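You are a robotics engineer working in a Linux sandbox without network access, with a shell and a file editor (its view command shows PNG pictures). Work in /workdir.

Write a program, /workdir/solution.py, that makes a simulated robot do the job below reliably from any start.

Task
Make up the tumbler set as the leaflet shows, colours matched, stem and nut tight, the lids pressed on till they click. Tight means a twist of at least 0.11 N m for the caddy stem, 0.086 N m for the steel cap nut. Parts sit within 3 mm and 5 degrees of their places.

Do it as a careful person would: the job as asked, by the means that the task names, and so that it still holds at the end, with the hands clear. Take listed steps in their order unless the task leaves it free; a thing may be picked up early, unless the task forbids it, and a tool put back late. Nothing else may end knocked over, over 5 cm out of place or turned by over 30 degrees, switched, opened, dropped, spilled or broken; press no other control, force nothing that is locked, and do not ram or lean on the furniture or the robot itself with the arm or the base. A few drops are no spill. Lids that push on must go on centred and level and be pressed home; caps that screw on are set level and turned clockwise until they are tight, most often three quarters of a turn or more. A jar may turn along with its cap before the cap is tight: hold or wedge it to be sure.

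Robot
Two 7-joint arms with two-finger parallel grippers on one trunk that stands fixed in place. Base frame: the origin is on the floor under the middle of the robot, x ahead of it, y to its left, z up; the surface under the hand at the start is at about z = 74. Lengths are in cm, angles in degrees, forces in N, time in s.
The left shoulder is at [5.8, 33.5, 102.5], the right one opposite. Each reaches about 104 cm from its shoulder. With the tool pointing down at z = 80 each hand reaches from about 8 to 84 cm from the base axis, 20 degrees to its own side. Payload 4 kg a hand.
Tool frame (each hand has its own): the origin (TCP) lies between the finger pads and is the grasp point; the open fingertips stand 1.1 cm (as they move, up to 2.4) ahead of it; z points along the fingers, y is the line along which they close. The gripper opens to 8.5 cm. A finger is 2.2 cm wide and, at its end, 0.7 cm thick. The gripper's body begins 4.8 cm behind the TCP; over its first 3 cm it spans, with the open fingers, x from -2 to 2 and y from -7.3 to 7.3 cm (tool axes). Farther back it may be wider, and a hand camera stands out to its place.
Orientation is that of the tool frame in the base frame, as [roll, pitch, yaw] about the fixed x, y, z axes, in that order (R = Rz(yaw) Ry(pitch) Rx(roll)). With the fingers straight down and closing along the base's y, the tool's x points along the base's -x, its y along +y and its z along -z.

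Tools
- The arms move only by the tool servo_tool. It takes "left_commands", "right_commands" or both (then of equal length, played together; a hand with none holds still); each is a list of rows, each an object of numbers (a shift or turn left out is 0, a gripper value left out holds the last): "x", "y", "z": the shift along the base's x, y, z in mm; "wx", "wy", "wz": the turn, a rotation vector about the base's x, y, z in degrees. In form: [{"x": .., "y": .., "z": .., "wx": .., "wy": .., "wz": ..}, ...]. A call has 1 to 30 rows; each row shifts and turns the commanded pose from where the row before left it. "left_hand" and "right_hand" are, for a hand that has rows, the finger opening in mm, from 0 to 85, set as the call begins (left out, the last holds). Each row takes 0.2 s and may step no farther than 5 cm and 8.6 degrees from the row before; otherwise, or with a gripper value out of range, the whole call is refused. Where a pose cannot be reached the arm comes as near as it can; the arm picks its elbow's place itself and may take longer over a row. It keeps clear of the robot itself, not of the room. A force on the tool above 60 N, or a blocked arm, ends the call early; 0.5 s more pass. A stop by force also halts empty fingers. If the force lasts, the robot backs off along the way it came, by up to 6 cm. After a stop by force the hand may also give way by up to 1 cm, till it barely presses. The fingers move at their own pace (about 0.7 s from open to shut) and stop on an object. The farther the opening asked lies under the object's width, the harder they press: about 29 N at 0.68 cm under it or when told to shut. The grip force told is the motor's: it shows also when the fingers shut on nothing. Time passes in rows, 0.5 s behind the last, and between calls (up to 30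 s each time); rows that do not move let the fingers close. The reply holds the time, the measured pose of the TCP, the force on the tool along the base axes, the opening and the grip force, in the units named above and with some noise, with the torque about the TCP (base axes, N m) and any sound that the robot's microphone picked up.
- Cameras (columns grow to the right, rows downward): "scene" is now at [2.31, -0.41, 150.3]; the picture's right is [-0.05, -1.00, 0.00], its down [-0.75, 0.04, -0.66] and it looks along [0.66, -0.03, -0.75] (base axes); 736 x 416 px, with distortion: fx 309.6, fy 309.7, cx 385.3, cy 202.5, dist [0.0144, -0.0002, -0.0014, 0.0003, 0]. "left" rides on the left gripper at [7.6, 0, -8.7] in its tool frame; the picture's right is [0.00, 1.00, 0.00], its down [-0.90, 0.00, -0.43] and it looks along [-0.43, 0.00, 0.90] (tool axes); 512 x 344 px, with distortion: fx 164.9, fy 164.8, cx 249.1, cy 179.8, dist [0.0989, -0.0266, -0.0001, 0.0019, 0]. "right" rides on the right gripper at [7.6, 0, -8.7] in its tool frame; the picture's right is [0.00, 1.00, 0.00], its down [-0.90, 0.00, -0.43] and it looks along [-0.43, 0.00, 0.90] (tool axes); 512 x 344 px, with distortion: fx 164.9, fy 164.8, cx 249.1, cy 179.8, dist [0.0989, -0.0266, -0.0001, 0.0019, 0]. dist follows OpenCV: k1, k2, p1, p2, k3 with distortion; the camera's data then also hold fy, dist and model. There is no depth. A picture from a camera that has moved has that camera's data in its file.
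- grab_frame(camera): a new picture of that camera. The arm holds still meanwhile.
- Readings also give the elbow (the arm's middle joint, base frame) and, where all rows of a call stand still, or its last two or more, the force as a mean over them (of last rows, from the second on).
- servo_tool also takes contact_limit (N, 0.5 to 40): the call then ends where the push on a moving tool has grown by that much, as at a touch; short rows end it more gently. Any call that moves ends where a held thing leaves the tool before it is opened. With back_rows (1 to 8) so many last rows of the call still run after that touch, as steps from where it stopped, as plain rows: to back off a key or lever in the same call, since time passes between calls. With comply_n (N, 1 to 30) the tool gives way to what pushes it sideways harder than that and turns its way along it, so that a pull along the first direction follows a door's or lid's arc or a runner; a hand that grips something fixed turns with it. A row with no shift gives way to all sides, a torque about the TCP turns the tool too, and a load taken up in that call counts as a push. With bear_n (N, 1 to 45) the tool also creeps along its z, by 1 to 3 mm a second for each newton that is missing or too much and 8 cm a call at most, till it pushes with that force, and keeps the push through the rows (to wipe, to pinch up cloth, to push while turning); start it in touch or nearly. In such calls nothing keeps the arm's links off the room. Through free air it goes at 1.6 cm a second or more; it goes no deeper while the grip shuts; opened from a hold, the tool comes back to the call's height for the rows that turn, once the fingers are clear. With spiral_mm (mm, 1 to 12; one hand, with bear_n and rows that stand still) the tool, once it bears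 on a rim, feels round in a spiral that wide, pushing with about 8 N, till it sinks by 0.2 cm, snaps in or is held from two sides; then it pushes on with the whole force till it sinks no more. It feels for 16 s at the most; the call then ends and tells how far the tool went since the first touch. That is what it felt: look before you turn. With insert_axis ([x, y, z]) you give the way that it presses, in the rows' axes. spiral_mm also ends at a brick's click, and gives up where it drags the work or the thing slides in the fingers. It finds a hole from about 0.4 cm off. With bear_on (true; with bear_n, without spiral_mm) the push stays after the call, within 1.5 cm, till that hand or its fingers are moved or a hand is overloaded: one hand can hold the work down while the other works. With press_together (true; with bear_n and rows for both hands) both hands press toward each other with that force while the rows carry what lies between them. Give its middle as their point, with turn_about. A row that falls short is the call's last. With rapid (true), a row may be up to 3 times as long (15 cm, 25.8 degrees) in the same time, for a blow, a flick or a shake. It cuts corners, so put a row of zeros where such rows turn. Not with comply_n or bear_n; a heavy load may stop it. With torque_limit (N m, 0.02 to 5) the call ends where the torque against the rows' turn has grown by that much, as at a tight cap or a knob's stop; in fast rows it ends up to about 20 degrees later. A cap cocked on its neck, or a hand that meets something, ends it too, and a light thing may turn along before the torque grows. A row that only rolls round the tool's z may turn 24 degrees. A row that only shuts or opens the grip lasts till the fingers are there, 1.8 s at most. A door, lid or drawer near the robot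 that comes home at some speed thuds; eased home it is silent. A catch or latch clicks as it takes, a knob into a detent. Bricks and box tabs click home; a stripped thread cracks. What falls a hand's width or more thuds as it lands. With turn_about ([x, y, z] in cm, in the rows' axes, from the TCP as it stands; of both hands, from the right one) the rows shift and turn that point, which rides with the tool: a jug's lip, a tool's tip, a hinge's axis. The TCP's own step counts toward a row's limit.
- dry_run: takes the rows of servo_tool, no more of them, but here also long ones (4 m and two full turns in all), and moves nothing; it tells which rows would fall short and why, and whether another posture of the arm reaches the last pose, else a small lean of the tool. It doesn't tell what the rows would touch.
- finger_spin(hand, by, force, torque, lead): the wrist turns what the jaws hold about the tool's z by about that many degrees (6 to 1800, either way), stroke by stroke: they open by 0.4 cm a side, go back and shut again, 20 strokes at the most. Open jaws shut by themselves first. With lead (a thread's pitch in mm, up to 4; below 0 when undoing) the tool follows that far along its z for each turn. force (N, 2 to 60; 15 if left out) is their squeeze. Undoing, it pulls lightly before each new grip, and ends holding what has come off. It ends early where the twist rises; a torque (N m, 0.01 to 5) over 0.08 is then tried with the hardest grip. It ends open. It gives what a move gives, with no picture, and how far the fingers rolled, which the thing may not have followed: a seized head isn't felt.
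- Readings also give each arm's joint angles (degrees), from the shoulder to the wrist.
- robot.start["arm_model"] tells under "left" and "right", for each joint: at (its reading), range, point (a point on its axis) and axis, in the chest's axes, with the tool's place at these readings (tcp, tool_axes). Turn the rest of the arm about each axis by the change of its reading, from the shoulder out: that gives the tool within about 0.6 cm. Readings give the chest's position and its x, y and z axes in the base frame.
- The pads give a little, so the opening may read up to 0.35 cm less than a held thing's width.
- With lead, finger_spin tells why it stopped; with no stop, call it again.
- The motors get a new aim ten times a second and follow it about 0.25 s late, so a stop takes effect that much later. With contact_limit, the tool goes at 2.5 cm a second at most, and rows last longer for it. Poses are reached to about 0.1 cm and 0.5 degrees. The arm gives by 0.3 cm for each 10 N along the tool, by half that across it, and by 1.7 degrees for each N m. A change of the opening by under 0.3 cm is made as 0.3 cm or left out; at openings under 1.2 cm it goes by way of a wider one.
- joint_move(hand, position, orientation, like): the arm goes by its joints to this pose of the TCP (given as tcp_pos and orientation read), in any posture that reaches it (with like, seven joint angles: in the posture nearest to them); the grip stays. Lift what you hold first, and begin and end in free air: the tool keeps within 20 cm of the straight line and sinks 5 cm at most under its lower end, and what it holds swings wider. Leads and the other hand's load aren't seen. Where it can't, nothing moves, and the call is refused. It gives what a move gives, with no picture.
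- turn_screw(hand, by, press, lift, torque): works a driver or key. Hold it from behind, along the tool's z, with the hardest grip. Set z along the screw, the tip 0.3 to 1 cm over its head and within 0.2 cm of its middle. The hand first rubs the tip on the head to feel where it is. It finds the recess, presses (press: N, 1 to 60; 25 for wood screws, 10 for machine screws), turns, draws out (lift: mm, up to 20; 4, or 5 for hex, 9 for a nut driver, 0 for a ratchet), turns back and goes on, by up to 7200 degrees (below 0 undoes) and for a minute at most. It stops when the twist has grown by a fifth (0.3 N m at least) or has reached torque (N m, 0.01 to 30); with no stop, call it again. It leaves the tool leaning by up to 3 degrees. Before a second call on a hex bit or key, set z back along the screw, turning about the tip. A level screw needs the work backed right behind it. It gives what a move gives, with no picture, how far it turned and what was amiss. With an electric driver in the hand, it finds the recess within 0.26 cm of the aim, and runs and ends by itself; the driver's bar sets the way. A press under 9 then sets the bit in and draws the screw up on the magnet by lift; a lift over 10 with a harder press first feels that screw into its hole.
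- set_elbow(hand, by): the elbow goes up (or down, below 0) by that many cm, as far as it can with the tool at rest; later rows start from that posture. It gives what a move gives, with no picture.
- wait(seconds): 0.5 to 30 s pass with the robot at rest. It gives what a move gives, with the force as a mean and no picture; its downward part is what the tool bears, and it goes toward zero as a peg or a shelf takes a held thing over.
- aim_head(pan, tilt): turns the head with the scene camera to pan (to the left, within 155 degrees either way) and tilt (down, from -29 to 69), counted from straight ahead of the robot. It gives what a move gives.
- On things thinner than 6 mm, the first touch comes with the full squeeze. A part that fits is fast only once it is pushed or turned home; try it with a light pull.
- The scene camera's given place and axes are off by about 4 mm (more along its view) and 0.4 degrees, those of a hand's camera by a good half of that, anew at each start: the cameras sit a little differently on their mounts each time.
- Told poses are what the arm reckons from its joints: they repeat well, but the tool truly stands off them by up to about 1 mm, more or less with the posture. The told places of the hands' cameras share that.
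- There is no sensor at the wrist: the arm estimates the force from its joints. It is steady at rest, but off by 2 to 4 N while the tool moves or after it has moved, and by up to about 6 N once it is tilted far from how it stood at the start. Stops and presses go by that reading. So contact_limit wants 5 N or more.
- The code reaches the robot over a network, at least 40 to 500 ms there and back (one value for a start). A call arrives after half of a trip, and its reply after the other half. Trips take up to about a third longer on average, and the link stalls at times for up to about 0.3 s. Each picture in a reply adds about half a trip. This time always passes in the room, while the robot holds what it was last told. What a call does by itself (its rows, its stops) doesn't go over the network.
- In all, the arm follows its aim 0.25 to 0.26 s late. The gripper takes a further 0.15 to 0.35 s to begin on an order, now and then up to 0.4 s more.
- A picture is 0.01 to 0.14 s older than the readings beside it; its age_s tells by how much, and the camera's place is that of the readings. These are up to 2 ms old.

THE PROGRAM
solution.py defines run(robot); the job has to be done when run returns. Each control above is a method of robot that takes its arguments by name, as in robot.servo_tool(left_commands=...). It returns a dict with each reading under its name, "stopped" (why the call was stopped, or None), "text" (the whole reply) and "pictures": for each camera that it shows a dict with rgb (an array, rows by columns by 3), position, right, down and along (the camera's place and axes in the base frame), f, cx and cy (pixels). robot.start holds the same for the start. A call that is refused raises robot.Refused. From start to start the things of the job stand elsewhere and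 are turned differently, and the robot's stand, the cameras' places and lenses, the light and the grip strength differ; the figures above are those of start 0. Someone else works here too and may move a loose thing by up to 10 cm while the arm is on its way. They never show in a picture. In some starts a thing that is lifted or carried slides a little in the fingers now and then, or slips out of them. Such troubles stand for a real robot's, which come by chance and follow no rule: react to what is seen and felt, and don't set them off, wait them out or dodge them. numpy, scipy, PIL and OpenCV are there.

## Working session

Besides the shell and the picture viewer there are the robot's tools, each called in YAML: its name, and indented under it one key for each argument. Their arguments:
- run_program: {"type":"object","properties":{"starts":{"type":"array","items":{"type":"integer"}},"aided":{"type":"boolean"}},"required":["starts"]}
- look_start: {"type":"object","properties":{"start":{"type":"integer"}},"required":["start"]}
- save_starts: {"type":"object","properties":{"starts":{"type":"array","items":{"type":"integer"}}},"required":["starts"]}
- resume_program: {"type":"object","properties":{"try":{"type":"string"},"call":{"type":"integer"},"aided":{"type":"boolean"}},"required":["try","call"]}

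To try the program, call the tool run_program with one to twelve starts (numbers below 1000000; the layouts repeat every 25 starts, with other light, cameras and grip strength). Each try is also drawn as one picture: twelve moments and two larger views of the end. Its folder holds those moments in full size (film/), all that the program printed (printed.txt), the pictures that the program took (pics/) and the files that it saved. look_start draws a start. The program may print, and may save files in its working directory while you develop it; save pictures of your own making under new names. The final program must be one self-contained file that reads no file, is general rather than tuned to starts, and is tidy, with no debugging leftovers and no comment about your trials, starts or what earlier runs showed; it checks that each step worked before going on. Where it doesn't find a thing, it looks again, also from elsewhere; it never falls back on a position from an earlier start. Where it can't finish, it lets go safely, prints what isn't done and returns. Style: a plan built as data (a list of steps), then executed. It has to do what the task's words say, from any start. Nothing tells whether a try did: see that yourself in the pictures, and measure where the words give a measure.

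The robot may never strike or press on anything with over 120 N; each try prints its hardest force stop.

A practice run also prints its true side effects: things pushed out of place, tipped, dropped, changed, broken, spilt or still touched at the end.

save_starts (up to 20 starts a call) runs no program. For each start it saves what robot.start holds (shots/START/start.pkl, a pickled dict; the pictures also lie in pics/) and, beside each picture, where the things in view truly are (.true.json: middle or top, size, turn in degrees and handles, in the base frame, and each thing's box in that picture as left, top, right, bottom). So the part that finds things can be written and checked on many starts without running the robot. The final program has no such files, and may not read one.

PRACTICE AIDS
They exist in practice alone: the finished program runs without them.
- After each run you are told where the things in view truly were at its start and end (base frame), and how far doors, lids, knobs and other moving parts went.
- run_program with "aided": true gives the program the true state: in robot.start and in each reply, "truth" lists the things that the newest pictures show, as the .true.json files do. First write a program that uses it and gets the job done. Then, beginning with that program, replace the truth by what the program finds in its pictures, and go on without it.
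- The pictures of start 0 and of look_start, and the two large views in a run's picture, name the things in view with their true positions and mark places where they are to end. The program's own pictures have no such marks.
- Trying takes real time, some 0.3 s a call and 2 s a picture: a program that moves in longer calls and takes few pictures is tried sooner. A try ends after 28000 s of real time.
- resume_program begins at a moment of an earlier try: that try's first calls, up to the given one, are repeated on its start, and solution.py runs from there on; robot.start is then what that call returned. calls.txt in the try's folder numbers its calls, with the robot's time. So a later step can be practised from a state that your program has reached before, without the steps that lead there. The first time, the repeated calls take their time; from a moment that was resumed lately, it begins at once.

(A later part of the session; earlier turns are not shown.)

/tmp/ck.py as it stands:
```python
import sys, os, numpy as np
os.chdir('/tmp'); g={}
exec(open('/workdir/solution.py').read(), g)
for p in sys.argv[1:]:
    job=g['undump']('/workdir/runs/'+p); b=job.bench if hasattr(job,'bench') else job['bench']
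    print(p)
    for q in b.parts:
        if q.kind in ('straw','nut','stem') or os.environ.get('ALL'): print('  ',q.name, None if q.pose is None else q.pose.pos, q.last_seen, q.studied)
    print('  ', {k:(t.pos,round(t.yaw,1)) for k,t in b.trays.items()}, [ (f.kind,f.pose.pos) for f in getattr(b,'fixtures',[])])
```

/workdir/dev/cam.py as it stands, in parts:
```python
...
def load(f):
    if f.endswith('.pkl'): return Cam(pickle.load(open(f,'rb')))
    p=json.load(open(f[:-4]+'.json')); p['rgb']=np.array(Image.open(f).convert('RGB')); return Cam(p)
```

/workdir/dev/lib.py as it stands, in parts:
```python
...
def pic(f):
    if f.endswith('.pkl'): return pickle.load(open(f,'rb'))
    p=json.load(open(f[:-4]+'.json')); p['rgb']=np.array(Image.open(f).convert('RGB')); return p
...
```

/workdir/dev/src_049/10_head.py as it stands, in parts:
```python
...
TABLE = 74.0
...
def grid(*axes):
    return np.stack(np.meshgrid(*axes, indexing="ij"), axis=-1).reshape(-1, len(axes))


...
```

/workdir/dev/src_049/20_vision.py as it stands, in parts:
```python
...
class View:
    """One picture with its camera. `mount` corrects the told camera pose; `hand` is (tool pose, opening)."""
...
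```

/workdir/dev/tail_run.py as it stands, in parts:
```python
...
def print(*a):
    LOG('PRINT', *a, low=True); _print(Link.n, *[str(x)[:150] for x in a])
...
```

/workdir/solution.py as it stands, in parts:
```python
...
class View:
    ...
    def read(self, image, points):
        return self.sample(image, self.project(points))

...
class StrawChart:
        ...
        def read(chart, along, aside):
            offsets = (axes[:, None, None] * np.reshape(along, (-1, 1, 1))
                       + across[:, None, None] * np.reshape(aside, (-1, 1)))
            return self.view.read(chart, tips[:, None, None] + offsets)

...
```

```bash
cd /workdir; grep -v "    \. " runs/051_start46/log.txt | grep -v "CHECKP\| caddy \| any \| far " | awk '{n=($1=="!")?$2:$1} n>=886 && n<=982' | sed 's/  */ /g' | cut -c1-190 | head -60; sed -n 738,857p src/60_job.py | grep -v " LOG("; sed -n '/    def knocked_out/,$p' src/50_bench.py; sed -n '/^def colour_share/,$p' src/20_vision.py
```

```text
 886 1601 fitted purple tumbler [ 0.08 -0.16 -0.06] 0.1 0.9 93
 887 1605 route left [[63, 9, 88, 50, 18, 0], [55, 30, 92, -43, 6, 0], [53, 45, 87, -80, 10, 0]]
 891 1612 sight green tumbler [ 0.01 -0.06 0.01] 0.3 0.85
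! 897 1622 grip green tumbler left [ 53.4 44.91 83.48 -80.1 9.78 0.21] 4.13 42.8
 898 1622 load green tumbler 0.87 89 [ 0.12 -0.04 0.07] 0.39
 899 1625 route left [[53, 45, 87, -80, 10, 0], [51, 0, 100, -72, 10, 0], [59, -2, 91, -89, 10, 0], [62, 0, 88, -90, 10, 0]]
 903 1640 load green tumbler 0.81 88 [-0.06 -0. 0. ] 0.6
 903 1640 base green boot 1.0
 903 1640 fitted green boot [ 0.07 0. -0.03] 0.1 0.8 56
 908 1648 lower green tumbler -0.0
 911 1652 fitted green tumbler [-0.04 -0.03 -0.04] 0.1 0.88 88
 911 1652 STEP 12 put the near right tumbler in cpu 123
 912 1655 route left [[62, 0, 87, -90, 10, 0], [59, -1, 92, -91, 10, 0], [58, 3, 94, -96, 10, 0], [59, 12, 92, -102, 9, 0], [68, 18, 92, -117, 8, 0], [76, 31, 88, -120, 18, 0]]
 915 1661 sight orange tumbler [-0.04 -0.31 -0. ] 0.0 0.89
 920 1670 grip orange tumbler left [ 75.94 30.22 83.54 -120. 18. 0. ] 4.17 41.8
 921 1670 load orange tumbler 0.9 87 [ 0.18 -0.01 0. ] 0.05
 922 1672 route left [[76, 30, 88, -120, 18, 0], [64, -1, 100, -169, 9, 0], [54, -4, 96, -160, 9, 0], [53, 0, 88, -160, 18, 0]]
 925 1682 load orange tumbler 0.87 87 [-0.14 0.03 0.01] 0.66
 925 1682 base orange boot 1.0
 925 1682 fitted orange boot [0. 0. 0.01] 0.2 0.85 60
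 929 1690 lower orange tumbler -0.03
 932 1692 fitted orange tumbler [-0.02 0.04 0.03] 0.1 0.91 88
 932 1692 STEP 13 put the near left tumbler in cpu 127
 932 1692 route left [[53, 0, 88, -160, 19, 0], [53, 4, 94, -162, 19, 0], [55, 5, 96, -173, 16, 0], [63, 5, 100, -165, 12, 0]]
! 935 1697 gone? teal lid 0.17 36
 935 1697 route left [[63, 5, 100, -165, 12, 0], [63, 34, 100, -165, 12, 0]]
 939 1704 route right [[42, -52, 104, 135, 0, 0], [63, -22, 100, 165, 12, 0]]
 944 1713 route left [[42, 52, 104, -135, 0, 0], [49, 33, 92, -196, 15, 0], [50, 28, 88, -195, 15, 0]]
 949 1721 route left [[50, 28, 88, 165, 15, 0], [54, 23, 88, 270, 15, 0]]
 953 1728 route left [[54, 23, 88, -90, 15, 0], [57, 28, 88, 30, 15, 0]]
! 956 1734 study teal tumbler [53.6 26.8 75.25] [53.74 10.52 77.3 ] [ 0.95 -0.3 -0. ] 0.37 124 3
! 956 1734 PRINT put the near left tumbler in: the teal tumbler is not to be found
 956 1734 route left [[56, 28, 88, 30, 15, 0], [58, 22, 92, -55, 14, 0], [63, 5, 100, -165, 12, 0]]
! 960 1745 gone? teal lid 0.16 36
 960 1745 route left [[63, 5, 100, -165, 12, 0], [63, 34, 100, -165, 12, 0]]
 964 1753 route right [[42, -52, 104, 135, 0, 0], [63, -22, 100, 165, 12, 0]]
 969 1761 route left [[42, 52, 104, -135, 0, 0], [49, 33, 92, -196, 15, 0], [50, 28, 88, -195, 15, 0]]
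 972 1766 route left [[50, 28, 88, 165, 15, 0], [54, 23, 88, 270, 15, 0]]
 976 1774 route left [[54, 23, 88, -90, 15, 0], [57, 28, 88, 30, 15, 0]]
! 980 1781 study teal tumbler [53.6 26.8 75.25] [53.95 10.43 77.76] [-0.26 -0.68 -0.68] 0.42 115 3
! 980 1781 PRINT put the near left tumbler in: the teal tumbler is not to be found
 980 1781 route left [[56, 28, 88, 30, 15, 0], [57, 22, 93, -46, 7, 0], [63, 5, 100, -165, 12, 0]]
        part.pose = arm.pose @ arm.hold
        self.let_go(arm, np.r_[part.pose.pos[:2], spot[2]] if abs(tilt) < 30 and part.kind != "nut" else None)
        arm.rise(LIFT)

    # -- fitting

    def fitted(self, kind, well):
        """The part of a kind that is fitted at a well, or in the middle if that is None."""
        caddy = self.bench.caddy
        middle = caddy.pose.pos if well is None else caddy.pose.place(WELLS[well])
        return next((part for part in caddy.parts if part.kind == kind and flat(part.pose.pos - middle) < 2), None)

    def seat(self, kind, well):
        """Where the foot of a part is to end."""
        fitting, caddy = FITTINGS[kind], self.bench.caddy
        if fitting.base in SNUG:
            base = self.fitted(fitting.base, well)
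            middle = base.pose.place(UP * (fitting.seat + fitting.depth - FITTINGS[base.kind].seat))
        else:
            middle = caddy.pose.pos if well is None else caddy.pose.place(WELLS[well])
        return np.r_[middle[:2], CADDY_TOP + fitting.seat]

    def part_for(self, kind, well):
        """The loose part that belongs at a well; of the straws, one that is in hand or astray, else the leftmost."""
        bench = self.bench
        if kind != "straw":
            return bench.part(kind, None if well is None else bench.caddy.colours[well])
        straws = [straw for straw in bench.of_kind(kind) if straw not in bench.caddy.parts]
        return max(straws, key=lambda straw: (any(arm.load is straw for arm in self.arms),
                                              straw.studied or straw in bench.lost(),
                                              straw.pose.pos[1] if straw.pose else -math.inf))

    def measure_fitted(self, view, part, spread):
        """Measure a fitted part near its pose; returns whether it shows there."""
        freedom = Freedom((spread, spread, spread, 0.5, 0.5, 0.001))
        fit = measure([view], part, part.pose, freedom, self.bench.things(part), search=spread)
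        if fit.good:
            part.pose = fit.pose
        return fit.good

    def find_foot(self, arm, lid, azimuth):
        """Hold a straw just over a lid, beside the hole, to see how it has swung between the pads."""
        straw, foot = arm.load, Pose(lid.pose.place(UP * (lid.shape.height + 0.5)) + turn(UP * azimuth) @ [0.6, 1.1, 0])
        for _ in range(4):
            arm.settle(Stance.holding(arm.hold, foot, azimuth), 0.15)
            view = arm.look()
            pose = measure_foot(view, straw, lid)
            arm.hold = view.hand[0].inverse() @ pose
            if flat(pose.pos - straw.pose.pos) < 0.35:
                break

    def line_up(self, arm, well, azimuth, miss):
        """Measure the held part and its seat, and hold it just over that seat, off by `miss`."""
        part, fitting, view = arm.load, FITTINGS[arm.load.kind], arm.look()
        base = fitting.base and self.fitted(fitting.base, well)
        self.measure_load(arm, view, slid=True)
        if fitting.base in CUPS and self.bench.knocked_out(view, base):
            raise Trouble(f"the {base.name} has left its seat")
        if not self.bench.caddy_sighted(view):
            raise Trouble("the caddy is not where it was")
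        if fitting.base in SNUG:
            self.measure_fitted(view, base, 0.08)
        if part.kind == "straw" and part.studied:
            self.find_foot(arm, base, azimuth)
        seated = Stance.holding(arm.hold, Pose(self.seat(part.kind, well) + turn(UP * azimuth)[:, :2] @ miss), azimuth)
        arm.settle(seated.raised(fitting.depth + 0.4))
        return seated

    def lower(self, arm, seated):
        """Lower the held part onto its seat; returns whether it went in, and if not, lifts it again.

        The grip has so little play on the rod that it may have to feel for it. A cup that has begun to go in and
        binds is pushed on, since it would take a boot along if it were lifted. A part that meets nothing has missed,
        except for a straw, which would have met the lid.
        """
        def short():
            return arm.pose.pos[2] - seated.pos[2] - fitting.proud

        part, fitting = arm.load, FITTINGS[arm.load.kind]
        entered = seated.raised(max(fitting.depth - 1.0, fitting.proud - 0.5))
        if not arm.glide(entered, 0.15, contact_limit=6)["stopped"] and fitting.depth > 1.5:
            arm.glide(seated.raised(-0.4), 0.4, contact_limit=6)
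        if part.kind == "grip" and short() > 0.8:
            arm.stay(2, bear_n=8, spiral_mm=8, insert_axis=[0, 0, -1])
        for force in CUP_PRESSES if part.kind in CUPS else ():
            if 0.25 < short() < fitting.depth - 0.22:
                arm.stay(8, bear_n=force, insert_axis=[0, 0, -1])
        if (short() > -0.3 or part.kind == "straw") and short() < min((fitting.depth - fitting.proud) / 2, 0.8):
            return True
        arm.rise(fitting.depth - fitting.proud - short() + HOVER)
        return False

    def insert(self, arm, well, rise):
        """Take the held part to its seat, leave it there, and see that it is in."""
        part = arm.load
        leaving = self.leavings(arm, part, arm.hold, self.seat(part.kind, well), rise, roll=arm.read("joint angles")[6])
        azimuth = self.go(arm, [stance for _, stance in leaving], rise).azimuth
        if not any(self.lower(arm, self.line_up(arm, well, azimuth, miss)) for miss in MISSES):
            self.put_down(arm)
            raise Trouble(f"the {part.name} does not go in")
        self.let_go(arm, self.seat(part.kind, well) + UP * FITTINGS[part.kind].proud)
        arm.rise(3.0)
        if part.kind != "nut" and not self.measure_fitted(arm.look(), part, 0.15):
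            part.lose()
            raise Trouble(f"the {part.name} is not in its seat")

    def fit(self, kind, well=None):
        """Bring a part to its seat; if the part that it goes into has been knocked out, that one first."""
        part, rise, base = self.part_for(kind, well), FITTINGS[kind].depth + HOVER, FITTINGS[kind].base
        if base and not self.fitted(base, well):
            self.fit(base, well)
        arm = self.fetch(part, self.seat(kind, well), rise)
        if arm:
            self.insert(arm, well, rise)
        self.bench.caddy.parts.append(part)

    def knocked_out(self, view, part):
        """Whether a fitted part's colour is gone from its seat while the caddy is in its place; if so it is lost."""
        share = colour_share(view, part, self.things(part))
        LOG("base", part.name, round(share, 2), low=not share > 0.6)
        if not share < 0.3:
            return False
        pose = part.pose
        self.caddy.parts.remove(part)
        part.lose()
        if self.caddy_sighted(view):
            return True
        part.pose = pose
        self.caddy.parts.append(part)
        return False
def colour_share(view, part, others):
    """How much of the part's body, as far as that would show, has its colour; NaN if next to nothing would show."""
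    height, points, areas = coloured_faces(part)
    points = part.pose.place(points + UP * height)
    facing = np.sum(areas @ part.pose.rot.T * unit(view.eye - points), axis=1)
    weights = np.maximum(facing, 0) * view.shows(points, others)
    if weights.sum() < 0.8:
        return math.nan
    return np.average(view.read(colour_chart(view, part, []), points), weights=weights)
```

```bash
cd /workdir; export OMP_NUM_THREADS=1; for k in 01 06 09 10 11 12 13; do ALL=1 python /tmp/ck.py 051_start46/ck_$k.pkl | grep "ck_\|teal tumb\|purple tumb" | tr '\n' ' '; echo; done; grep "gone?\|moved" runs/051_start46/log.txt | head; grep "route" runs/051_start46/log.txt | awk '$1>=713 && $1<=735' | cut -c1-220; cat > /tmp/mm.py <<'E'
import sys, os, cv2, numpy as np
os.chdir('/tmp'); g={}
exec(open('/workdir/solution.py').read(), g)
run=sys.argv[1]; t=[]
for n in sys.argv[2:]:
    d=g['undump'](f'/workdir/runs/{run}/v{int(n):03d}.pkl'); im=np.ascontiguousarray(d['pic']['rgb'][...,::-1]).astype(np.uint8)
    cv2.putText(im,n,(5,18),0,0.6,(0,255,255),2); t.append(im)
while len(t)%3: t.append(0*t[0])
cv2.imwrite('/tmp/m.png',np.vstack([np.hstack(t[i:i+3]) for i in range(0,len(t),3)]))
E
ls runs/051_start46 | grep '^v[79]' | tr -d 'v.pkl' | tr '\n' ' '; python /tmp/mm.py 051_start46 719 729 891 915 949 953
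```

```text
051_start46/ck_01.pkl    purple tumbler [74.1  42.34 74.6 ] None False    teal tumbler None [67.7  30.34 79.35] False 
051_start46/ck_06.pkl    purple tumbler [74.87 42.61 74.6 ] None True    teal tumbler None None False 
051_start46/ck_09.pkl    purple tumbler [74.87 42.61 74.6 ] None True    teal tumbler None None False 
051_start46/ck_10.pkl    purple tumbler [74.87 42.61 74.6 ] None True    teal tumbler None None False 
051_start46/ck_11.pkl    purple tumbler [62.53  9.23 75.54] [62.68  9.38 84.07] False    teal tumbler None None False 
051_start46/ck_12.pkl    purple tumbler [62.56  9.22 75.54] [62.68  9.38 84.07] False    teal tumbler None None False 
051_start46/ck_13.pkl    purple tumbler [62.51  9.21 75.54] [62.68  9.38 84.07] False    teal tumbler None None False 
! 49 88 gone? purple tumbler 0.0 23
! 49 88 gone? teal tumbler 0.06 13
! 49 88 gone? purple boot 0.01 5
! 49 88 gone? teal boot 0.2 12
! 52 91 gone? purple tumbler 0.0 24
! 52 91 gone? orange tumbler 0.18 22
! 67 120 gone? purple tumbler 0.0 22
! 67 120 gone? orange tumbler 0.18 22
! 67 120 gone? purple tumbler 0.0 22
! 67 120 gone? orange tumbler 0.18 22
  714 1216 route left [[53, 9, 82, -180, 24, 0], [51, 13, 90, -174, 12, 0], [54, 16, 94, -181, 0, 0], [75, 43, 88, 127, 18, 0]]
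  726 1241 route left [[75, 43, 88, 127, 18, -1], [65, 24, 89, 93, 18, 0], [63, 10, 88, 70, 18, 0]]
  729 1249 route left [[63, 10, 88, 70, 18, 0], [63, 10, 90, 70, 18, 0]]
  731 1252 route left [[63, 10, 90, 70, 18, 0], [67, 9, 94, 63, 18, 0], [64, 6, 103, 81, 18, 0], [62, 2, 107, 91, 9, 0], [60, -3, 100, 80, 18, 0], [58, -8, 88, 45, 0, 0], [53, -10, 90, -59, 9, 0], [55, -16, 87, -161, 19,
702 706 713 719 725 729 737 745 748 752 756 763 767 771 777 780 784 794 903 911 915 921 925 932 935 938 942 949 953 956 960 963 967 972 976 980 984 987 991 996 
```

View /tmp/m.png

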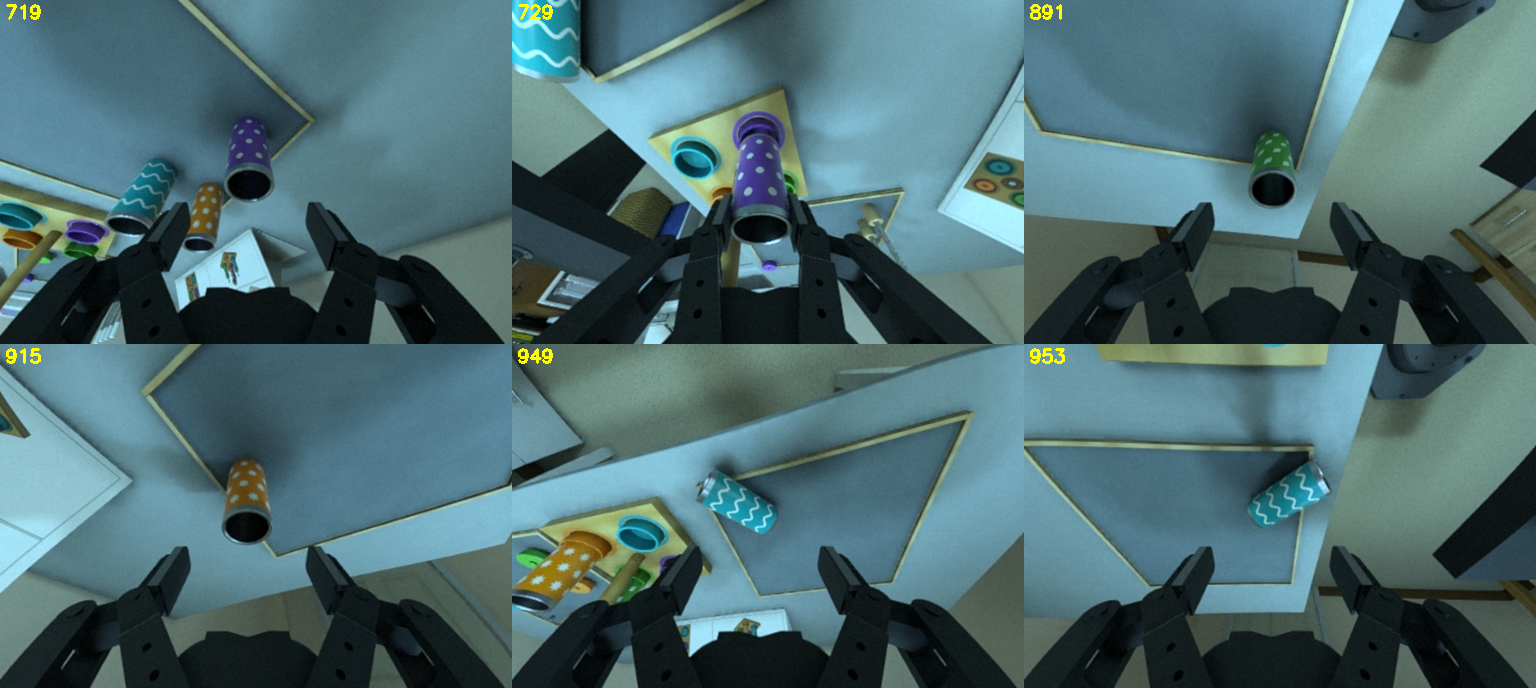

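```bash
cd /workdir; export OMP_NUM_THREADS=1; sed -n 5,100p src/20_vision.py; sed -n 348,404p src/20_vision.py;  sed -n 443,452p src/20_vision.py; sed -n 395,417p src/60_job.py
```

```text
class View:
    """One picture with its camera. `mount` corrects the told camera pose; `hand` is (tool pose, opening)."""

    def __init__(self, picture, mount=None, hand=None, balance=None):
        self.image = picture["rgb"].astype(np.float32)
        left, _, right = np.linalg.svd(np.array([picture["right"], picture["down"], picture["along"]], float).T)
        self.told = Pose(np.array(picture["position"], float), left @ right)
        self.pose = self.told @ mount if mount else self.told
        self.focal = np.array([picture["f"], picture.get("fy", picture["f"])])
        self.centre = np.array([picture["cx"], picture["cy"]])
        self.lens = np.array(picture.get("dist", np.zeros(5)), float)
        self.hand = hand
        self.smooth = cv2.GaussianBlur(self.image, (0, 0), 0.7)
        greys = self.read(self.smooth, grid(np.arange(46.0, 84), np.arange(-55.0, 50), [TABLE]))
        greys = greys[(greys.min(axis=1) > 45) & (np.ptp(greys, axis=1) < 0.3 * greys.max(axis=1))]
        if len(greys) < 20:
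            greys = np.full((1, 3), 120.0)
        self.balance = np.median(greys / greys.mean(axis=1, keepdims=True), axis=0) if balance is None else balance
        self.hsv = cv2.cvtColor((self.smooth / self.balance / np.median(greys)).astype(np.float32), cv2.COLOR_RGB2HSV)
        soft = cv2.GaussianBlur(self.image, (0, 0), 1.0)
        self.slopes = [cv2.Sobel(soft, cv2.CV_32F, 1 - k, k, scale=0.125) for k in (0, 1)]

    @property
    def eye(self):
        return self.pose.pos

    def project(self, points):
        """The pixels of points; those far outside the lens's field land outside the picture."""
        local = self.pose.local(points)
        plane = local[..., :2] / np.maximum(local[..., 2:], 1e-3)
        x, y = plane[..., 0], plane[..., 1]
        square = np.minimum(x * x + y * y, 3.6)
        k1, k2, p1, p2, k3 = self.lens
        radial = 1 + square * (k1 + square * (k2 + square * k3))
        tangential = np.stack([2 * p1 * x * y + p2 * (square + 2 * x * x),
                               2 * p2 * x * y + p1 * (square + 2 * y * y)], axis=-1)
        bent = plane * radial[..., None] + np.where(square[..., None] < 3.6, tangential, 0)
        return np.clip(bent * self.focal + self.centre, -1e4, 1e4)

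    @staticmethod
    def sample(image, pixels, method=cv2.INTER_LINEAR):
        """The image's values at an array of pixels."""
        listed = np.asarray(pixels, np.float32).reshape(-1, 2)
        padded = np.concatenate([listed, np.zeros((1024 - len(listed) % 1024, 2), np.float32)])
        values = cv2.remap(image, padded.reshape(-1, 1024, 2), None, method)
        return values.reshape(-1, *image.shape[2:])[:len(listed)].reshape(pixels.shape[:-1] + image.shape[2:])

    def read(self, image, points):
        return self.sample(image, self.project(points))

    def tint(self, colour):
        """For each pixel, from 0 to 1, how well it has that colour."""
        share = np.ones(self.hsv.shape[:2], np.float32)
        for channel, ((low, high), ramp) in enumerate(zip(TINTS[colour], (5.0, 0.1, 0.15))):
            value = self.hsv[..., channel]
            share *= np.clip(np.minimum(value - low, high - value) / ramp + 0.5, 0, 1)
        return share

    def contrasts(self):
        """For each dull pixel, by what share it is lighter, and by how much it is paler, than its surroundings."""
        vivid, bright = (np.clip(100 * self.hsv[..., channel], 0, 255).astype(np.uint8) for channel in (1, 2))
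        usual_vivid, usual_bright = (cv2.medianBlur(layer, 31).astype(np.float32) for layer in (vivid, bright))
        return (vivid < 45) * (bright - usual_bright) / (usual_bright + 10), (vivid < 45) * (usual_vivid - vivid) / 100

    def highlights(self):
        """For each pixel, from 0 to 1, how white it shines."""
        return np.clip(self.contrasts()[0] / 0.2 - 0.6, 0, 1) * (self.hsv[..., 1] < 0.3)

    def steel(self):
        """Likewise for steel, which mirrors what is round it: it stands out in any way, mostly near a highlight."""
        lighter, paler = self.contrasts()
        near_highlight = cv2.dilate(self.highlights(), np.ones((9, 9)))
        return np.clip(np.maximum(abs(lighter), paler) / 0.12 - 1, 0, 1) * (0.6 + 0.4 * near_highlight)

    def shows(self, points, others=(), margin=0.15):
        """Which of the points lie in the picture, hidden neither by the gripper nor by the other things."""
        listed = points.reshape(-1, 3)
        pixels = self.project(listed)
        shown = np.all((pixels > 3) & (pixels < np.array(self.image.shape[1::-1]) - 4), axis=1)
        if self.hand:
            tool, width = self.hand
            eye = tool.local(self.eye)
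            rays = tool.local(listed) - eye
            rays = np.where(abs(rays) < 1e-6, 1e-6, rays)
            for low, high in hand_boxes(width)[:-3]:
                first, second = (low - 0.08 - eye) / rays, (high + 0.08 - eye) / rays
                enter, leave = np.minimum(first, second).max(axis=1), np.maximum(first, second).min(axis=1)
                shown &= ~((enter < leave) & (enter < 1.05) & (leave > 0))
        for other in others:
            shown &= ~other.blocks(other.pose.local(listed), other.pose.local(self.eye), margin)
        return shown.reshape(points.shape[:-1])

    def unexplained(self, others, margin=0.3):
        """For each pixel, 1 where it shows neither the gripper nor one of the other things."""
        hulls = [hull for other in others for hull in other.hulls(margin)]
        if self.hand:
def probes(kind):
    """Points (away from the camera, sideways, up) of a standing part: in its colour, beside it, and in its hole."""
    radius, bottom, top = max(SHAPES[kind].sections)
    tall = top - bottom > 3
    heights = np.linspace(bottom + 0.3, top - (2.6 if kind == "tumbler" else 0.3), 8 if tall else 2)
    arc = ring(16)
    near, far = arc[arc[:, 0] < 0], arc[arc[:, 0] > 0]
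    inside = [near[1:-1] * (radius - 0.3) + UP * height for height in heights]
    beside = [grid([0], [-radius - 0.5, radius + 0.5], heights), near * (radius + 0.5) + UP * bottom]
    hole = np.zeros((0, 3))
    if kind == "tumbler":
        hole = arc * 1.2 + UP * top
    else:
        inside.append(arc * (radius - 0.3) + UP * top)
        beside.append(far * (radius + 0.5) + UP * top)
    if kind in ("lid", "grip"):
        hole = arc[::4] * 0.12 + UP * (top - 0.1)
    if kind == "boot":
        inside.append(arc * 0.4 + UP * top)
    return np.concatenate(inside), np.concatenate(beside), hole


def glint(view, feet, free):
    """For each foot place, how much it looks like bare steel: a grey highlight, darker all round; NaN if hidden."""
    top = feet + UP * SHAPES["nut"].sections[0][2]
    layers = np.dstack([view.hsv[..., 2], view.hsv[..., 1], free])
    middle, around = view.read(layers, top), view.read(layers, top[:, None] + 0.85 * ring(10))
    contrast = (middle[:, 0] - around[..., 0].max(axis=1)) / np.maximum(middle[:, 0], 0.3)
    grey = np.clip((0.42 - np.maximum(middle[:, 1], np.median(around[..., 1], axis=1))) / 0.12, 0, 1)
    shown = (middle[:, 2] > 0.9) & (around[..., 2].mean(axis=1) > 0.75)
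    return np.where(shown, np.clip(contrast / 0.25, 0, 1.5) * grey, np.nan)


def likeness(view, part, feet, free):
    """For each foot place, how much the free pixels look like the part standing there; NaN where it is hidden."""
    if part.kind == "nut":
        return glint(view, feet, free)
    away = unit((feet - view.eye) * [1, 1, 0])
    frames = np.stack([away, np.cross(UP, away), UP + 0 * away], axis=1)
    layers = np.dstack([view.tint(part.colour) * free, view.hsv[..., 2] * free, free])

    def means(points):
        tint, bright, share = view.read(layers, feet[:, None] + points @ frames).mean(axis=1).T
        return tint / np.maximum(share, 0.01), bright / np.maximum(share, 0.01), share

    inside, beside, hole = probes(part.kind)
    filled, bright, share = means(inside)
    score = filled - 0.7 * means(beside)[0]
    if part.kind == "tumbler":
        _, in_mouth, mouth_share = means(hole)
        score = np.minimum(score / 0.85, 1) * (0.4 + 0.6 * np.clip((0.7 - in_mouth) / 0.4, 0, 1))
        share = np.minimum(2 * share, mouth_share)
    elif hole.size:
        score *= 0.8 + 0.2 * np.clip(2.5 * (1 - means(hole)[1] / np.maximum(bright, 0.01)), 0, 1)
    return np.where(share > 0.4, score * np.minimum(0.7 + 0.4 * share, 1), np.nan)


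def colour_chart(view, part, others):
    """For each pixel, how well it has the part's colour, unless one of the other things accounts for that."""
    tint = view.steel() if part.colour == "steel" else view.tint(part.colour)
    if part.colour not in COLOURS:
        tint = tint * view.on_table()
    others = [other for other in others
              if other.colour == part.colour or not (part.colour in COLOURS or isinstance(other, Caddy))]
    chart = cv2.morphologyEx(tint * view.unexplained(others), cv2.MORPH_CLOSE, np.ones((5, 5)))
    return np.maximum(chart, binary_erosion(binary_fill_holes(chart > 0.5)))

    def find(self, part, seat=None):
        """Look for a part that has no pose: on its seat if it was last seen over that, then wherever its colour shows.

        The nut may have stayed anywhere on the grip. It shows badly on its thread, but is felt there when gripped.
        """
        bench, tried = self.bench, []
        if seat is not None and part.last_seen is not None and part.last_seen[2] > seat[2]:
            apart = flat(part.last_seen - seat)
            if apart < (4 if part.kind == "nut" else 2) and self.study(part, seat):
                return
            if apart < 2 and part.kind == "nut":
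                part.pose = Pose(seat + UP * FITTINGS[part.kind].proud)
                return
        for view in self.lookouts(part):
            bench.note_moves(view)
            for place in bench.likely_places(view, part):
                if part.pose is None and all(flat(place - other) > 3 for other in tried):
                    tried.append(place)
                    self.study(part, place)
            if part.pose:
                return
        part.elusive = True
```

```bash
cd /workdir; export OMP_NUM_THREADS=1; cp /tmp/ck.py /tmp/mm.py /tmp/endm.py dev/; cat > dev/t_bal.py <<'E'
exec(open('/workdir/dev/lib.py').read())
import os
def robust(v):
    g=v.read(v.smooth, grid(np.arange(46.0,84),np.arange(-55.0,50),[TABLE])); g=g[g.min(1)>30]
    sh=g/g.mean(1,keepdims=True); b=np.median(sh,0)
    n=g/b; ok=np.ptp(n,axis=1)<0.3*n.max(1)
    return np.median(sh[ok],0), ok.mean(), np.median(g[ok])
rows=[]
for d in sorted(glob.glob('/workdir/runs/049_start*')+glob.glob('/workdir/runs/050_start*')):
    fs=sorted(glob.glob(d+'/pics/*.png'),key=lambda f:int(os.path.basename(f).split('_')[0])); out=d[-2:]
    for cam in ('scene','right','left'):
        c=[f for f in fs if cam in f and not os.path.basename(f).startswith('000')]
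        v=View(pic(c[0])); b,ok,lev=robust(v)
        out+=f' | {cam[0]} {b} {int(lev):3d} d={abs(v.balance-b).max():.2f}'
    print(out)
E
python dev/t_bal.py
```

```text
25 | s [1.01 1.01 0.98] 129 d=0.00 | r [1.   1.01 0.99]  97 d=0.00 | l [1.04 0.99 0.96] 113 d=0.00
26 | s [0.99 1.02 0.99]  96 d=0.00 | r [0.94 1.02 1.04]  92 d=0.00 | l [1.04 0.99 0.97] 111 d=0.00
27 | s [1.01 1.04 0.95] 124 d=0.00 | r [1.01 1.04 0.95] 149 d=0.00 | l [1.05 1.04 0.91] 137 d=0.00
28 | s [1.01 1.02 0.97] 118 d=0.00 | r [1.01 1.01 0.97] 118 d=0.00 | l [1.   1.02 0.98] 144 d=0.00
29 | s [1.03 1.03 0.94] 104 d=0.00 | r [1.03 1.03 0.95] 112 d=0.00 | l [1.04 1.03 0.93] 128 d=0.00
30 | s [0.97 1.01 1.01]  97 d=0.00 | r [1.   1.01 0.99] 103 d=0.00 | l [0.97 1.01 1.01] 125 d=0.00
31 | s [0.99 1.03 0.99] 103 d=0.00 | r [0.96 1.03 1.01] 103 d=0.00 | l [1.   1.02 0.98] 119 d=0.00
32 | s [1.06 1.01 0.93] 103 d=0.00 | r [0.97 1.02 1.01] 125 d=0.00 | l [1.02 1.02 0.96] 101 d=0.00
33 | s [1.   1.02 0.97]  97 d=0.00 | r [1.02 1.02 0.96] 112 d=0.00 | l [0.97 1.03 0.99] 112 d=0.00
34 | s [1.04 1.01 0.95] 120 d=0.00 | r [1.04 1.   0.96] 132 d=0.00 | l [1.02 1.   0.98] 133 d=0.00
35 | s [0.95 1.02 1.03] 102 d=0.00 | r [0.96 1.02 1.02]  99 d=0.00 | l [0.96 1.02 1.02] 104 d=0.00
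36 | s [0.98 1.03 0.99] 107 d=0.00 | r [0.97 1.03 1.  ] 113 d=0.00 | l [0.99 1.03 0.98] 123 d=0.00
37 | s [1.04 1.03 0.93] 118 d=0.00 | r [1.04 1.02 0.94] 115 d=0.00 | l [0.97 1.03 1.  ] 120 d=0.00
38 | s [1.06 1.02 0.92] 127 d=0.00 | r [1.05 1.02 0.93] 132 d=0.00 | l [1.04 1.02 0.94] 141 d=0.01
39 | s [0.96 1.   1.04] 131 d=0.00 | r [0.94 1.01 1.05] 122 d=0.00 | l [0.95 1.   1.05] 136 d=0.00
40 | s [1.01 1.03 0.96] 119 d=0.00 | r [1.02 1.02 0.96] 122 d=0.00 | l [1.01 1.03 0.97] 121 d=0.00
41 | s [0.97 1.01 1.02] 119 d=0.00 | r [1.   1.02 0.98]  99 d=0.00 | l [1.   1.01 0.99] 124 d=0.00
42 | s [1.01 1.02 0.97] 115 d=0.00 | r [0.99 1.02 0.98] 119 d=0.00 | l [0.97 1.03 1.  ] 116 d=0.00
43 | s [0.99 1.02 0.99] 102 d=0.00 | r [0.98 1.03 0.99] 111 d=0.00 | l [1.01 1.03 0.96] 111 d=0.00
44 | s [1.01 1.01 0.98]  97 d=0.00 | r [0.97 1.01 1.02] 100 d=0.00 | l [0.97 1.02 1.01] 104 d=0.00
45 | s [0.99 1.02 0.99] 106 d=0.00 | r [0.99 1.02 0.99] 123 d=0.00 | l [1.01 1.02 0.97] 109 d=0.00
46 | s [1.03 1.04 0.92] 114 d=0.00 | r [1.   1.04 0.96]  99 d=0.00 | l [0.74 1.07 1.19] 138 d=0.25
47 | s [1.03 1.02 0.95] 106 d=0.00 | r [1.02 1.02 0.96] 102 d=0.00 | l [1.05 1.02 0.93]  98 d=0.00
48 | s [0.95 1.03 1.02] 108 d=0.00 | r [0.98 1.03 1.  ] 100 d=0.00 | l [1.01 1.02 0.97] 122 d=0.00
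```

save_starts:
  starts: [1000,1001,1002,1003,1004,1005,1006,1007,1008,1009,1010,1011,1012,1013,1014,1015,1016,1017,1018,1019]

```text
shots/1000: start.pkl, pics/000_scene.true.json, pics/000_right.true.json, pics/000_left.true.json
shots/1001: start.pkl, pics/000_scene.true.json, pics/000_right.true.json, pics/000_left.true.json
shots/1002: start.pkl, pics/000_scene.true.json, pics/000_right.true.json, pics/000_left.true.json
shots/1003: start.pkl, pics/000_scene.true.json, pics/000_right.true.json, pics/000_left.true.json
shots/1004: start.pkl, pics/000_scene.true.json, pics/000_right.true.json, pics/000_left.true.json
shots/1005: start.pkl, pics/000_scene.true.json, pics/000_right.true.json, pics/000_left.true.json
shots/1006: start.pkl, pics/000_scene.true.json, pics/000_right.true.json, pics/000_left.true.json
shots/1007: start.pkl, pics/000_scene.true.json, pics/000_right.true.json, pics/000_left.true.json
shots/1008: start.pkl, pics/000_scene.true.json, pics/000_right.true.json, pics/000_left.true.json
shots/1009: start.pkl, pics/000_scene.true.json, pics/000_right.true.json, pics/000_left.true.json
shots/1010: start.pkl, pics/000_scene.true.json, pics/000_right.true.json, pics/000_left.true.json
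shots/1011: start.pkl, pics/000_scene.true.json, pics/000_right.true.json, pics/000_left.true.json
shots/1012: start.pkl, pics/000_scene.true.json, pics/000_right.true.json, pics/000_left.true.json
shots/1013: start.pkl, pics/000_scene.true.json, pics/000_right.true.json, pics/000_left.true.json
shots/1014: start.pkl, pics/000_scene.true.json, pics/000_right.true.json, pics/000_left.true.json
shots/1015: start.pkl, pics/000_scene.true.json, pics/000_right.true.json, pics/000_left.true.json
shots/1016: start.pkl, pics/000_scene.true.json, pics/000_right.true.json, pics/000_left.true.json
shots/1017: start.pkl, pics/000_scene.true.json, pics/000_right.true.json, pics/000_left.true.json
shots/1018: start.pkl, pics/000_scene.true.json, pics/000_right.true.json, pics/000_left.true.json
shots/1019: start.pkl, pics/000_scene.true.json, pics/000_right.true.json, pics/000_left.true.json
```

save_starts:
  starts: [1020,1021,1022,1023,1024,1025,1026,1027,1028,1029,1030,1031,1032,1033,1034,1035,1036,1037,1038,1039]

```text
shots/1020: start.pkl, pics/000_scene.true.json, pics/000_right.true.json, pics/000_left.true.json
shots/1021: start.pkl, pics/000_scene.true.json, pics/000_right.true.json, pics/000_left.true.json
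shots/1022: start.pkl, pics/000_scene.true.json, pics/000_right.true.json, pics/000_left.true.json
shots/1023: start.pkl, pics/000_scene.true.json, pics/000_right.true.json, pics/000_left.true.json
shots/1024: start.pkl, pics/000_scene.true.json, pics/000_right.true.json, pics/000_left.true.json
shots/1025: start.pkl, pics/000_scene.true.json, pics/000_right.true.json, pics/000_left.true.json
shots/1026: start.pkl, pics/000_scene.true.json, pics/000_right.true.json, pics/000_left.true.json
shots/1027: start.pkl, pics/000_scene.true.json, pics/000_right.true.json, pics/000_left.true.json
shots/1028: start.pkl, pics/000_scene.true.json, pics/000_right.true.json, pics/000_left.true.json
shots/1029: start.pkl, pics/000_scene.true.json, pics/000_right.true.json, pics/000_left.true.json
shots/1030: start.pkl, pics/000_scene.true.json, pics/000_right.true.json, pics/000_left.true.json
shots/1031: start.pkl, pics/000_scene.true.json, pics/000_right.true.json, pics/000_left.true.json
shots/1032: start.pkl, pics/000_scene.true.json, pics/000_right.true.json, pics/000_left.true.json
shots/1033: start.pkl, pics/000_scene.true.json, pics/000_right.true.json, pics/000_left.true.json
shots/1034: start.pkl, pics/000_scene.true.json, pics/000_right.true.json, pics/000_left.true.json
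shots/1035: start.pkl, pics/000_scene.true.json, pics/000_right.true.json, pics/000_left.true.json
shots/1036: start.pkl, pics/000_scene.true.json, pics/000_right.true.json, pics/000_left.true.json
shots/1037: start.pkl, pics/000_scene.true.json, pics/000_right.true.json, pics/000_left.true.json
shots/1038: start.pkl, pics/000_scene.true.json, pics/000_right.true.json, pics/000_left.true.json
shots/1039: start.pkl, pics/000_scene.true.json, pics/000_right.true.json, pics/000_left.true.json
```

save_starts:
  starts: [1040,1041,1042,1043,1044,1045,1046,1047,1048,1049,1050,1051,1052,1053,1054,1055,1056,1057,1058,1059]

```text
shots/1040: start.pkl, pics/000_scene.true.json, pics/000_right.true.json, pics/000_left.true.json
shots/1041: start.pkl, pics/000_scene.true.json, pics/000_right.true.json, pics/000_left.true.json
shots/1042: start.pkl, pics/000_scene.true.json, pics/000_right.true.json, pics/000_left.true.json
shots/1043: start.pkl, pics/000_scene.true.json, pics/000_right.true.json, pics/000_left.true.json
shots/1044: start.pkl, pics/000_scene.true.json, pics/000_right.true.json, pics/000_left.true.json
shots/1045: start.pkl, pics/000_scene.true.json, pics/000_right.true.json, pics/000_left.true.json
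shots/1046: start.pkl, pics/000_scene.true.json, pics/000_right.true.json, pics/000_left.true.json
shots/1047: start.pkl, pics/000_scene.true.json, pics/000_right.true.json, pics/000_left.true.json
shots/1048: start.pkl, pics/000_scene.true.json, pics/000_right.true.json, pics/000_left.true.json
shots/1049: start.pkl, pics/000_scene.true.json, pics/000_right.true.json, pics/000_left.true.json
shots/1050: start.pkl, pics/000_scene.true.json, pics/000_right.true.json, pics/000_left.true.json
shots/1051: start.pkl, pics/000_scene.true.json, pics/000_right.true.json, pics/000_left.true.json
shots/1052: start.pkl, pics/000_scene.true.json, pics/000_right.true.json, pics/000_left.true.json
shots/1053: start.pkl, pics/000_scene.true.json, pics/000_right.true.json, pics/000_left.true.json
shots/1054: start.pkl, pics/000_scene.true.json, pics/000_right.true.json, pics/000_left.true.json
shots/1055: start.pkl, pics/000_scene.true.json, pics/000_right.true.json, pics/000_left.true.json
shots/1056: start.pkl, pics/000_scene.true.json, pics/000_right.true.json, pics/000_left.true.json
shots/1057: start.pkl, pics/000_scene.true.json, pics/000_right.true.json, pics/000_left.true.json
shots/1058: start.pkl, pics/000_scene.true.json, pics/000_right.true.json, pics/000_left.true.json
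shots/1059: start.pkl, pics/000_scene.true.json, pics/000_right.true.json, pics/000_left.true.json
```

save_starts:
  starts: [1060,1061,1062,1063,1064,1065,1066,1067,1068,1069,1070,1071,1072,1073,1074,1075,1076,1077,1078,1079]

```text
shots/1060: start.pkl, pics/000_scene.true.json, pics/000_right.true.json, pics/000_left.true.json
shots/1061: start.pkl, pics/000_scene.true.json, pics/000_right.true.json, pics/000_left.true.json
shots/1062: start.pkl, pics/000_scene.true.json, pics/000_right.true.json, pics/000_left.true.json
shots/1063: start.pkl, pics/000_scene.true.json, pics/000_right.true.json, pics/000_left.true.json
shots/1064: start.pkl, pics/000_scene.true.json, pics/000_right.true.json, pics/000_left.true.json
shots/1065: start.pkl, pics/000_scene.true.json, pics/000_right.true.json, pics/000_left.true.json
shots/1066: start.pkl, pics/000_scene.true.json, pics/000_right.true.json, pics/000_left.true.json
shots/1067: start.pkl, pics/000_scene.true.json, pics/000_right.true.json, pics/000_left.true.json
shots/1068: start.pkl, pics/000_scene.true.json, pics/000_right.true.json, pics/000_left.true.json
shots/1069: start.pkl, pics/000_scene.true.json, pics/000_right.true.json, pics/000_left.true.json
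shots/1070: start.pkl, pics/000_scene.true.json, pics/000_right.true.json, pics/000_left.true.json
shots/1071: start.pkl, pics/000_scene.true.json, pics/000_right.true.json, pics/000_left.true.json
shots/1072: start.pkl, pics/000_scene.true.json, pics/000_right.true.json, pics/000_left.true.json
shots/1073: start.pkl, pics/000_scene.true.json, pics/000_right.true.json, pics/000_left.true.json
shots/1074: start.pkl, pics/000_scene.true.json, pics/000_right.true.json, pics/000_left.true.json
shots/1075: start.pkl, pics/000_scene.true.json, pics/000_right.true.json, pics/000_left.true.json
shots/1076: start.pkl, pics/000_scene.true.json, pics/000_right.true.json, pics/000_left.true.json
shots/1077: start.pkl, pics/000_scene.true.json, pics/000_right.true.json, pics/000_left.true.json
shots/1078: start.pkl, pics/000_scene.true.json, pics/000_right.true.json, pics/000_left.true.json
shots/1079: start.pkl, pics/000_scene.true.json, pics/000_right.true.json, pics/000_left.true.json
```

save_starts:
  starts: [1080,1081,1082,1083,1084,1085,1086,1087,1088,1089,1090,1091,1092,1093,1094,1095,1096,1097,1098,1099]

```text
shots/1080: start.pkl, pics/000_scene.true.json, pics/000_right.true.json, pics/000_left.true.json
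shots/1081: start.pkl, pics/000_scene.true.json, pics/000_right.true.json, pics/000_left.true.json
shots/1082: start.pkl, pics/000_scene.true.json, pics/000_right.true.json, pics/000_left.true.json
shots/1083: start.pkl, pics/000_scene.true.json, pics/000_right.true.json, pics/000_left.true.json
shots/1084: start.pkl, pics/000_scene.true.json, pics/000_right.true.json, pics/000_left.true.json
shots/1085: start.pkl, pics/000_scene.true.json, pics/000_right.true.json, pics/000_left.true.json
shots/1086: start.pkl, pics/000_scene.true.json, pics/000_right.true.json, pics/000_left.true.json
shots/1087: start.pkl, pics/000_scene.true.json, pics/000_right.true.json, pics/000_left.true.json
shots/1088: start.pkl, pics/000_scene.true.json, pics/000_right.true.json, pics/000_left.true.json
shots/1089: start.pkl, pics/000_scene.true.json, pics/000_right.true.json, pics/000_left.true.json
shots/1090: start.pkl, pics/000_scene.true.json, pics/000_right.true.json, pics/000_left.true.json
shots/1091: start.pkl, pics/000_scene.true.json, pics/000_right.true.json, pics/000_left.true.json
shots/1092: start.pkl, pics/000_scene.true.json, pics/000_right.true.json, pics/000_left.true.json
shots/1093: start.pkl, pics/000_scene.true.json, pics/000_right.true.json, pics/000_left.true.json
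shots/1094: start.pkl, pics/000_scene.true.json, pics/000_right.true.json, pics/000_left.true.json
shots/1095: start.pkl, pics/000_scene.true.json, pics/000_right.true.json, pics/000_left.true.json
shots/1096: start.pkl, pics/000_scene.true.json, pics/000_right.true.json, pics/000_left.true.json
shots/1097: start.pkl, pics/000_scene.true.json, pics/000_right.true.json, pics/000_left.true.json
shots/1098: start.pkl, pics/000_scene.true.json, pics/000_right.true.json, pics/000_left.true.json
shots/1099: start.pkl, pics/000_scene.true.json, pics/000_right.true.json, pics/000_left.true.json
```

```bash
cd /workdir; export OMP_NUM_THREADS=1; cat > dev/t_cams.py <<'E'
exec(open('/workdir/dev/lib.py').read())
import os
rows=[]
for d in sorted(glob.glob('/workdir/shots/1[0-9][0-9][0-9]')):
    st=pickle.load(open(d+'/start.pkl','rb'))
    for cam,p in st['pictures'].items():
        v=View(p); g=v.read(v.smooth, grid(np.arange(46.0,84),np.arange(-55.0,50),[TABLE])); g=g[g.max(1)>40]
        b=np.median(g/g.mean(1,keepdims=True),0); gray=v.image.mean(2)
        noise=np.median(abs(gray-cv2.medianBlur(gray,3)))
        sharp=np.percentile(np.hypot(cv2.Sobel(gray,cv2.CV_32F,1,0),cv2.Sobel(gray,cv2.CV_32F,0,1)),99.5)/8/np.median(g)
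        rows.append((d[-4:],cam,b,np.median(g),np.ptp(b)/b.max(),noise,sharp,(v.image.max(2)>253).mean()))
def show(r): return f'{r[0]}{r[1][0]} {r[2]} L{r[3]:.0f} n{r[5]:.1f} s{r[6]:.2f} c{r[7]:.2f}'
for name,k in (('cast',lambda r:-r[4]),('dark',lambda r:r[3]),('bright',lambda r:-r[3]),('noise',lambda r:-r[5]),('blur',lambda r:r[6]),('clip',lambda r:-r[7])):
    print(name,' | '.join(show(r) for r in sorted(rows,key=k)[:7 if name=='cast' else 4]))
print(len(rows), 'median', [round(float(np.median([r[i] for r in rows])),2) for i in (3,4,5,6,7)])
E
python dev/t_cams.py
```

```text
cast 1059l [1.24 0.97 0.78] L120 n0.3 s0.40 c0.02 | 1035l [1.13 1.01 0.85] L112 n0.3 s0.44 c0.00 | 1038l [1.13 1.01 0.86] L107 n1.0 s0.45 c0.00 | 1021s [1.1  1.   0.89] L101 n0.3 s0.47 c0.02 | 1024s [1.11 0.99 0.9 ] L85 n0.3 s0.49 c0.00 | 1006s [1.09 1.02 0.89] L94 n0.7 s0.54 c0.04 | 1096s [1.09 1.   0.91] L100 n0.7 s0.49 c0.02
dark 1055s [0.94 1.05 1.01] L85 n1.0 s0.54 c0.00 | 1024s [1.11 0.99 0.9 ] L85 n0.3 s0.49 c0.00 | 1086s [0.98 1.02 0.99] L85 n0.3 s0.50 c0.00 | 1002s [0.99 1.02 0.99] L86 n0.3 s0.47 c0.00
bright 1030l [1.02 1.02 0.95] L162 n0.7 s0.37 c0.03 | 1097l [1.01 1.01 0.98] L159 n0.3 s0.42 c0.02 | 1091l [1.02 1.03 0.95] L158 n0.3 s0.30 c0.02 | 1014l [0.98 1.01 1.01] L157 n0.7 s0.42 c0.02
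noise 1000l [1.   1.03 0.97] L102 n1.0 s0.31 c0.00 | 1001r [1.02 1.03 0.95] L117 n1.0 s0.42 c0.00 | 1003s [1.06 1.02 0.92] L103 n1.0 s0.47 c0.00 | 1007r [0.96 1.03 1.01] L126 n1.0 s0.50 c0.00
blur 1080l [0.93 1.02 1.04] L138 n0.3 s0.29 c0.00 | 1004l [0.97 1.03 1.  ] L129 n0.3 s0.30 c0.00 | 1013r [0.98 1.03 0.99] L137 n0.7 s0.30 c0.01 | 1091l [1.02 1.03 0.95] L158 n0.3 s0.30 c0.02
clip 1009s [1.06 1.01 0.92] L112 n0.7 s0.51 c0.07 | 1054s [1.02 1.02 0.96] L111 n0.3 s0.43 c0.05 | 1006s [1.09 1.02 0.89] L94 n0.7 s0.54 c0.04 | 1027s [1.04 1.04 0.91] L110 n0.3 s0.47 c0.04
300 median [113.56, 0.06, 0.67, 0.42, 0.0]
```

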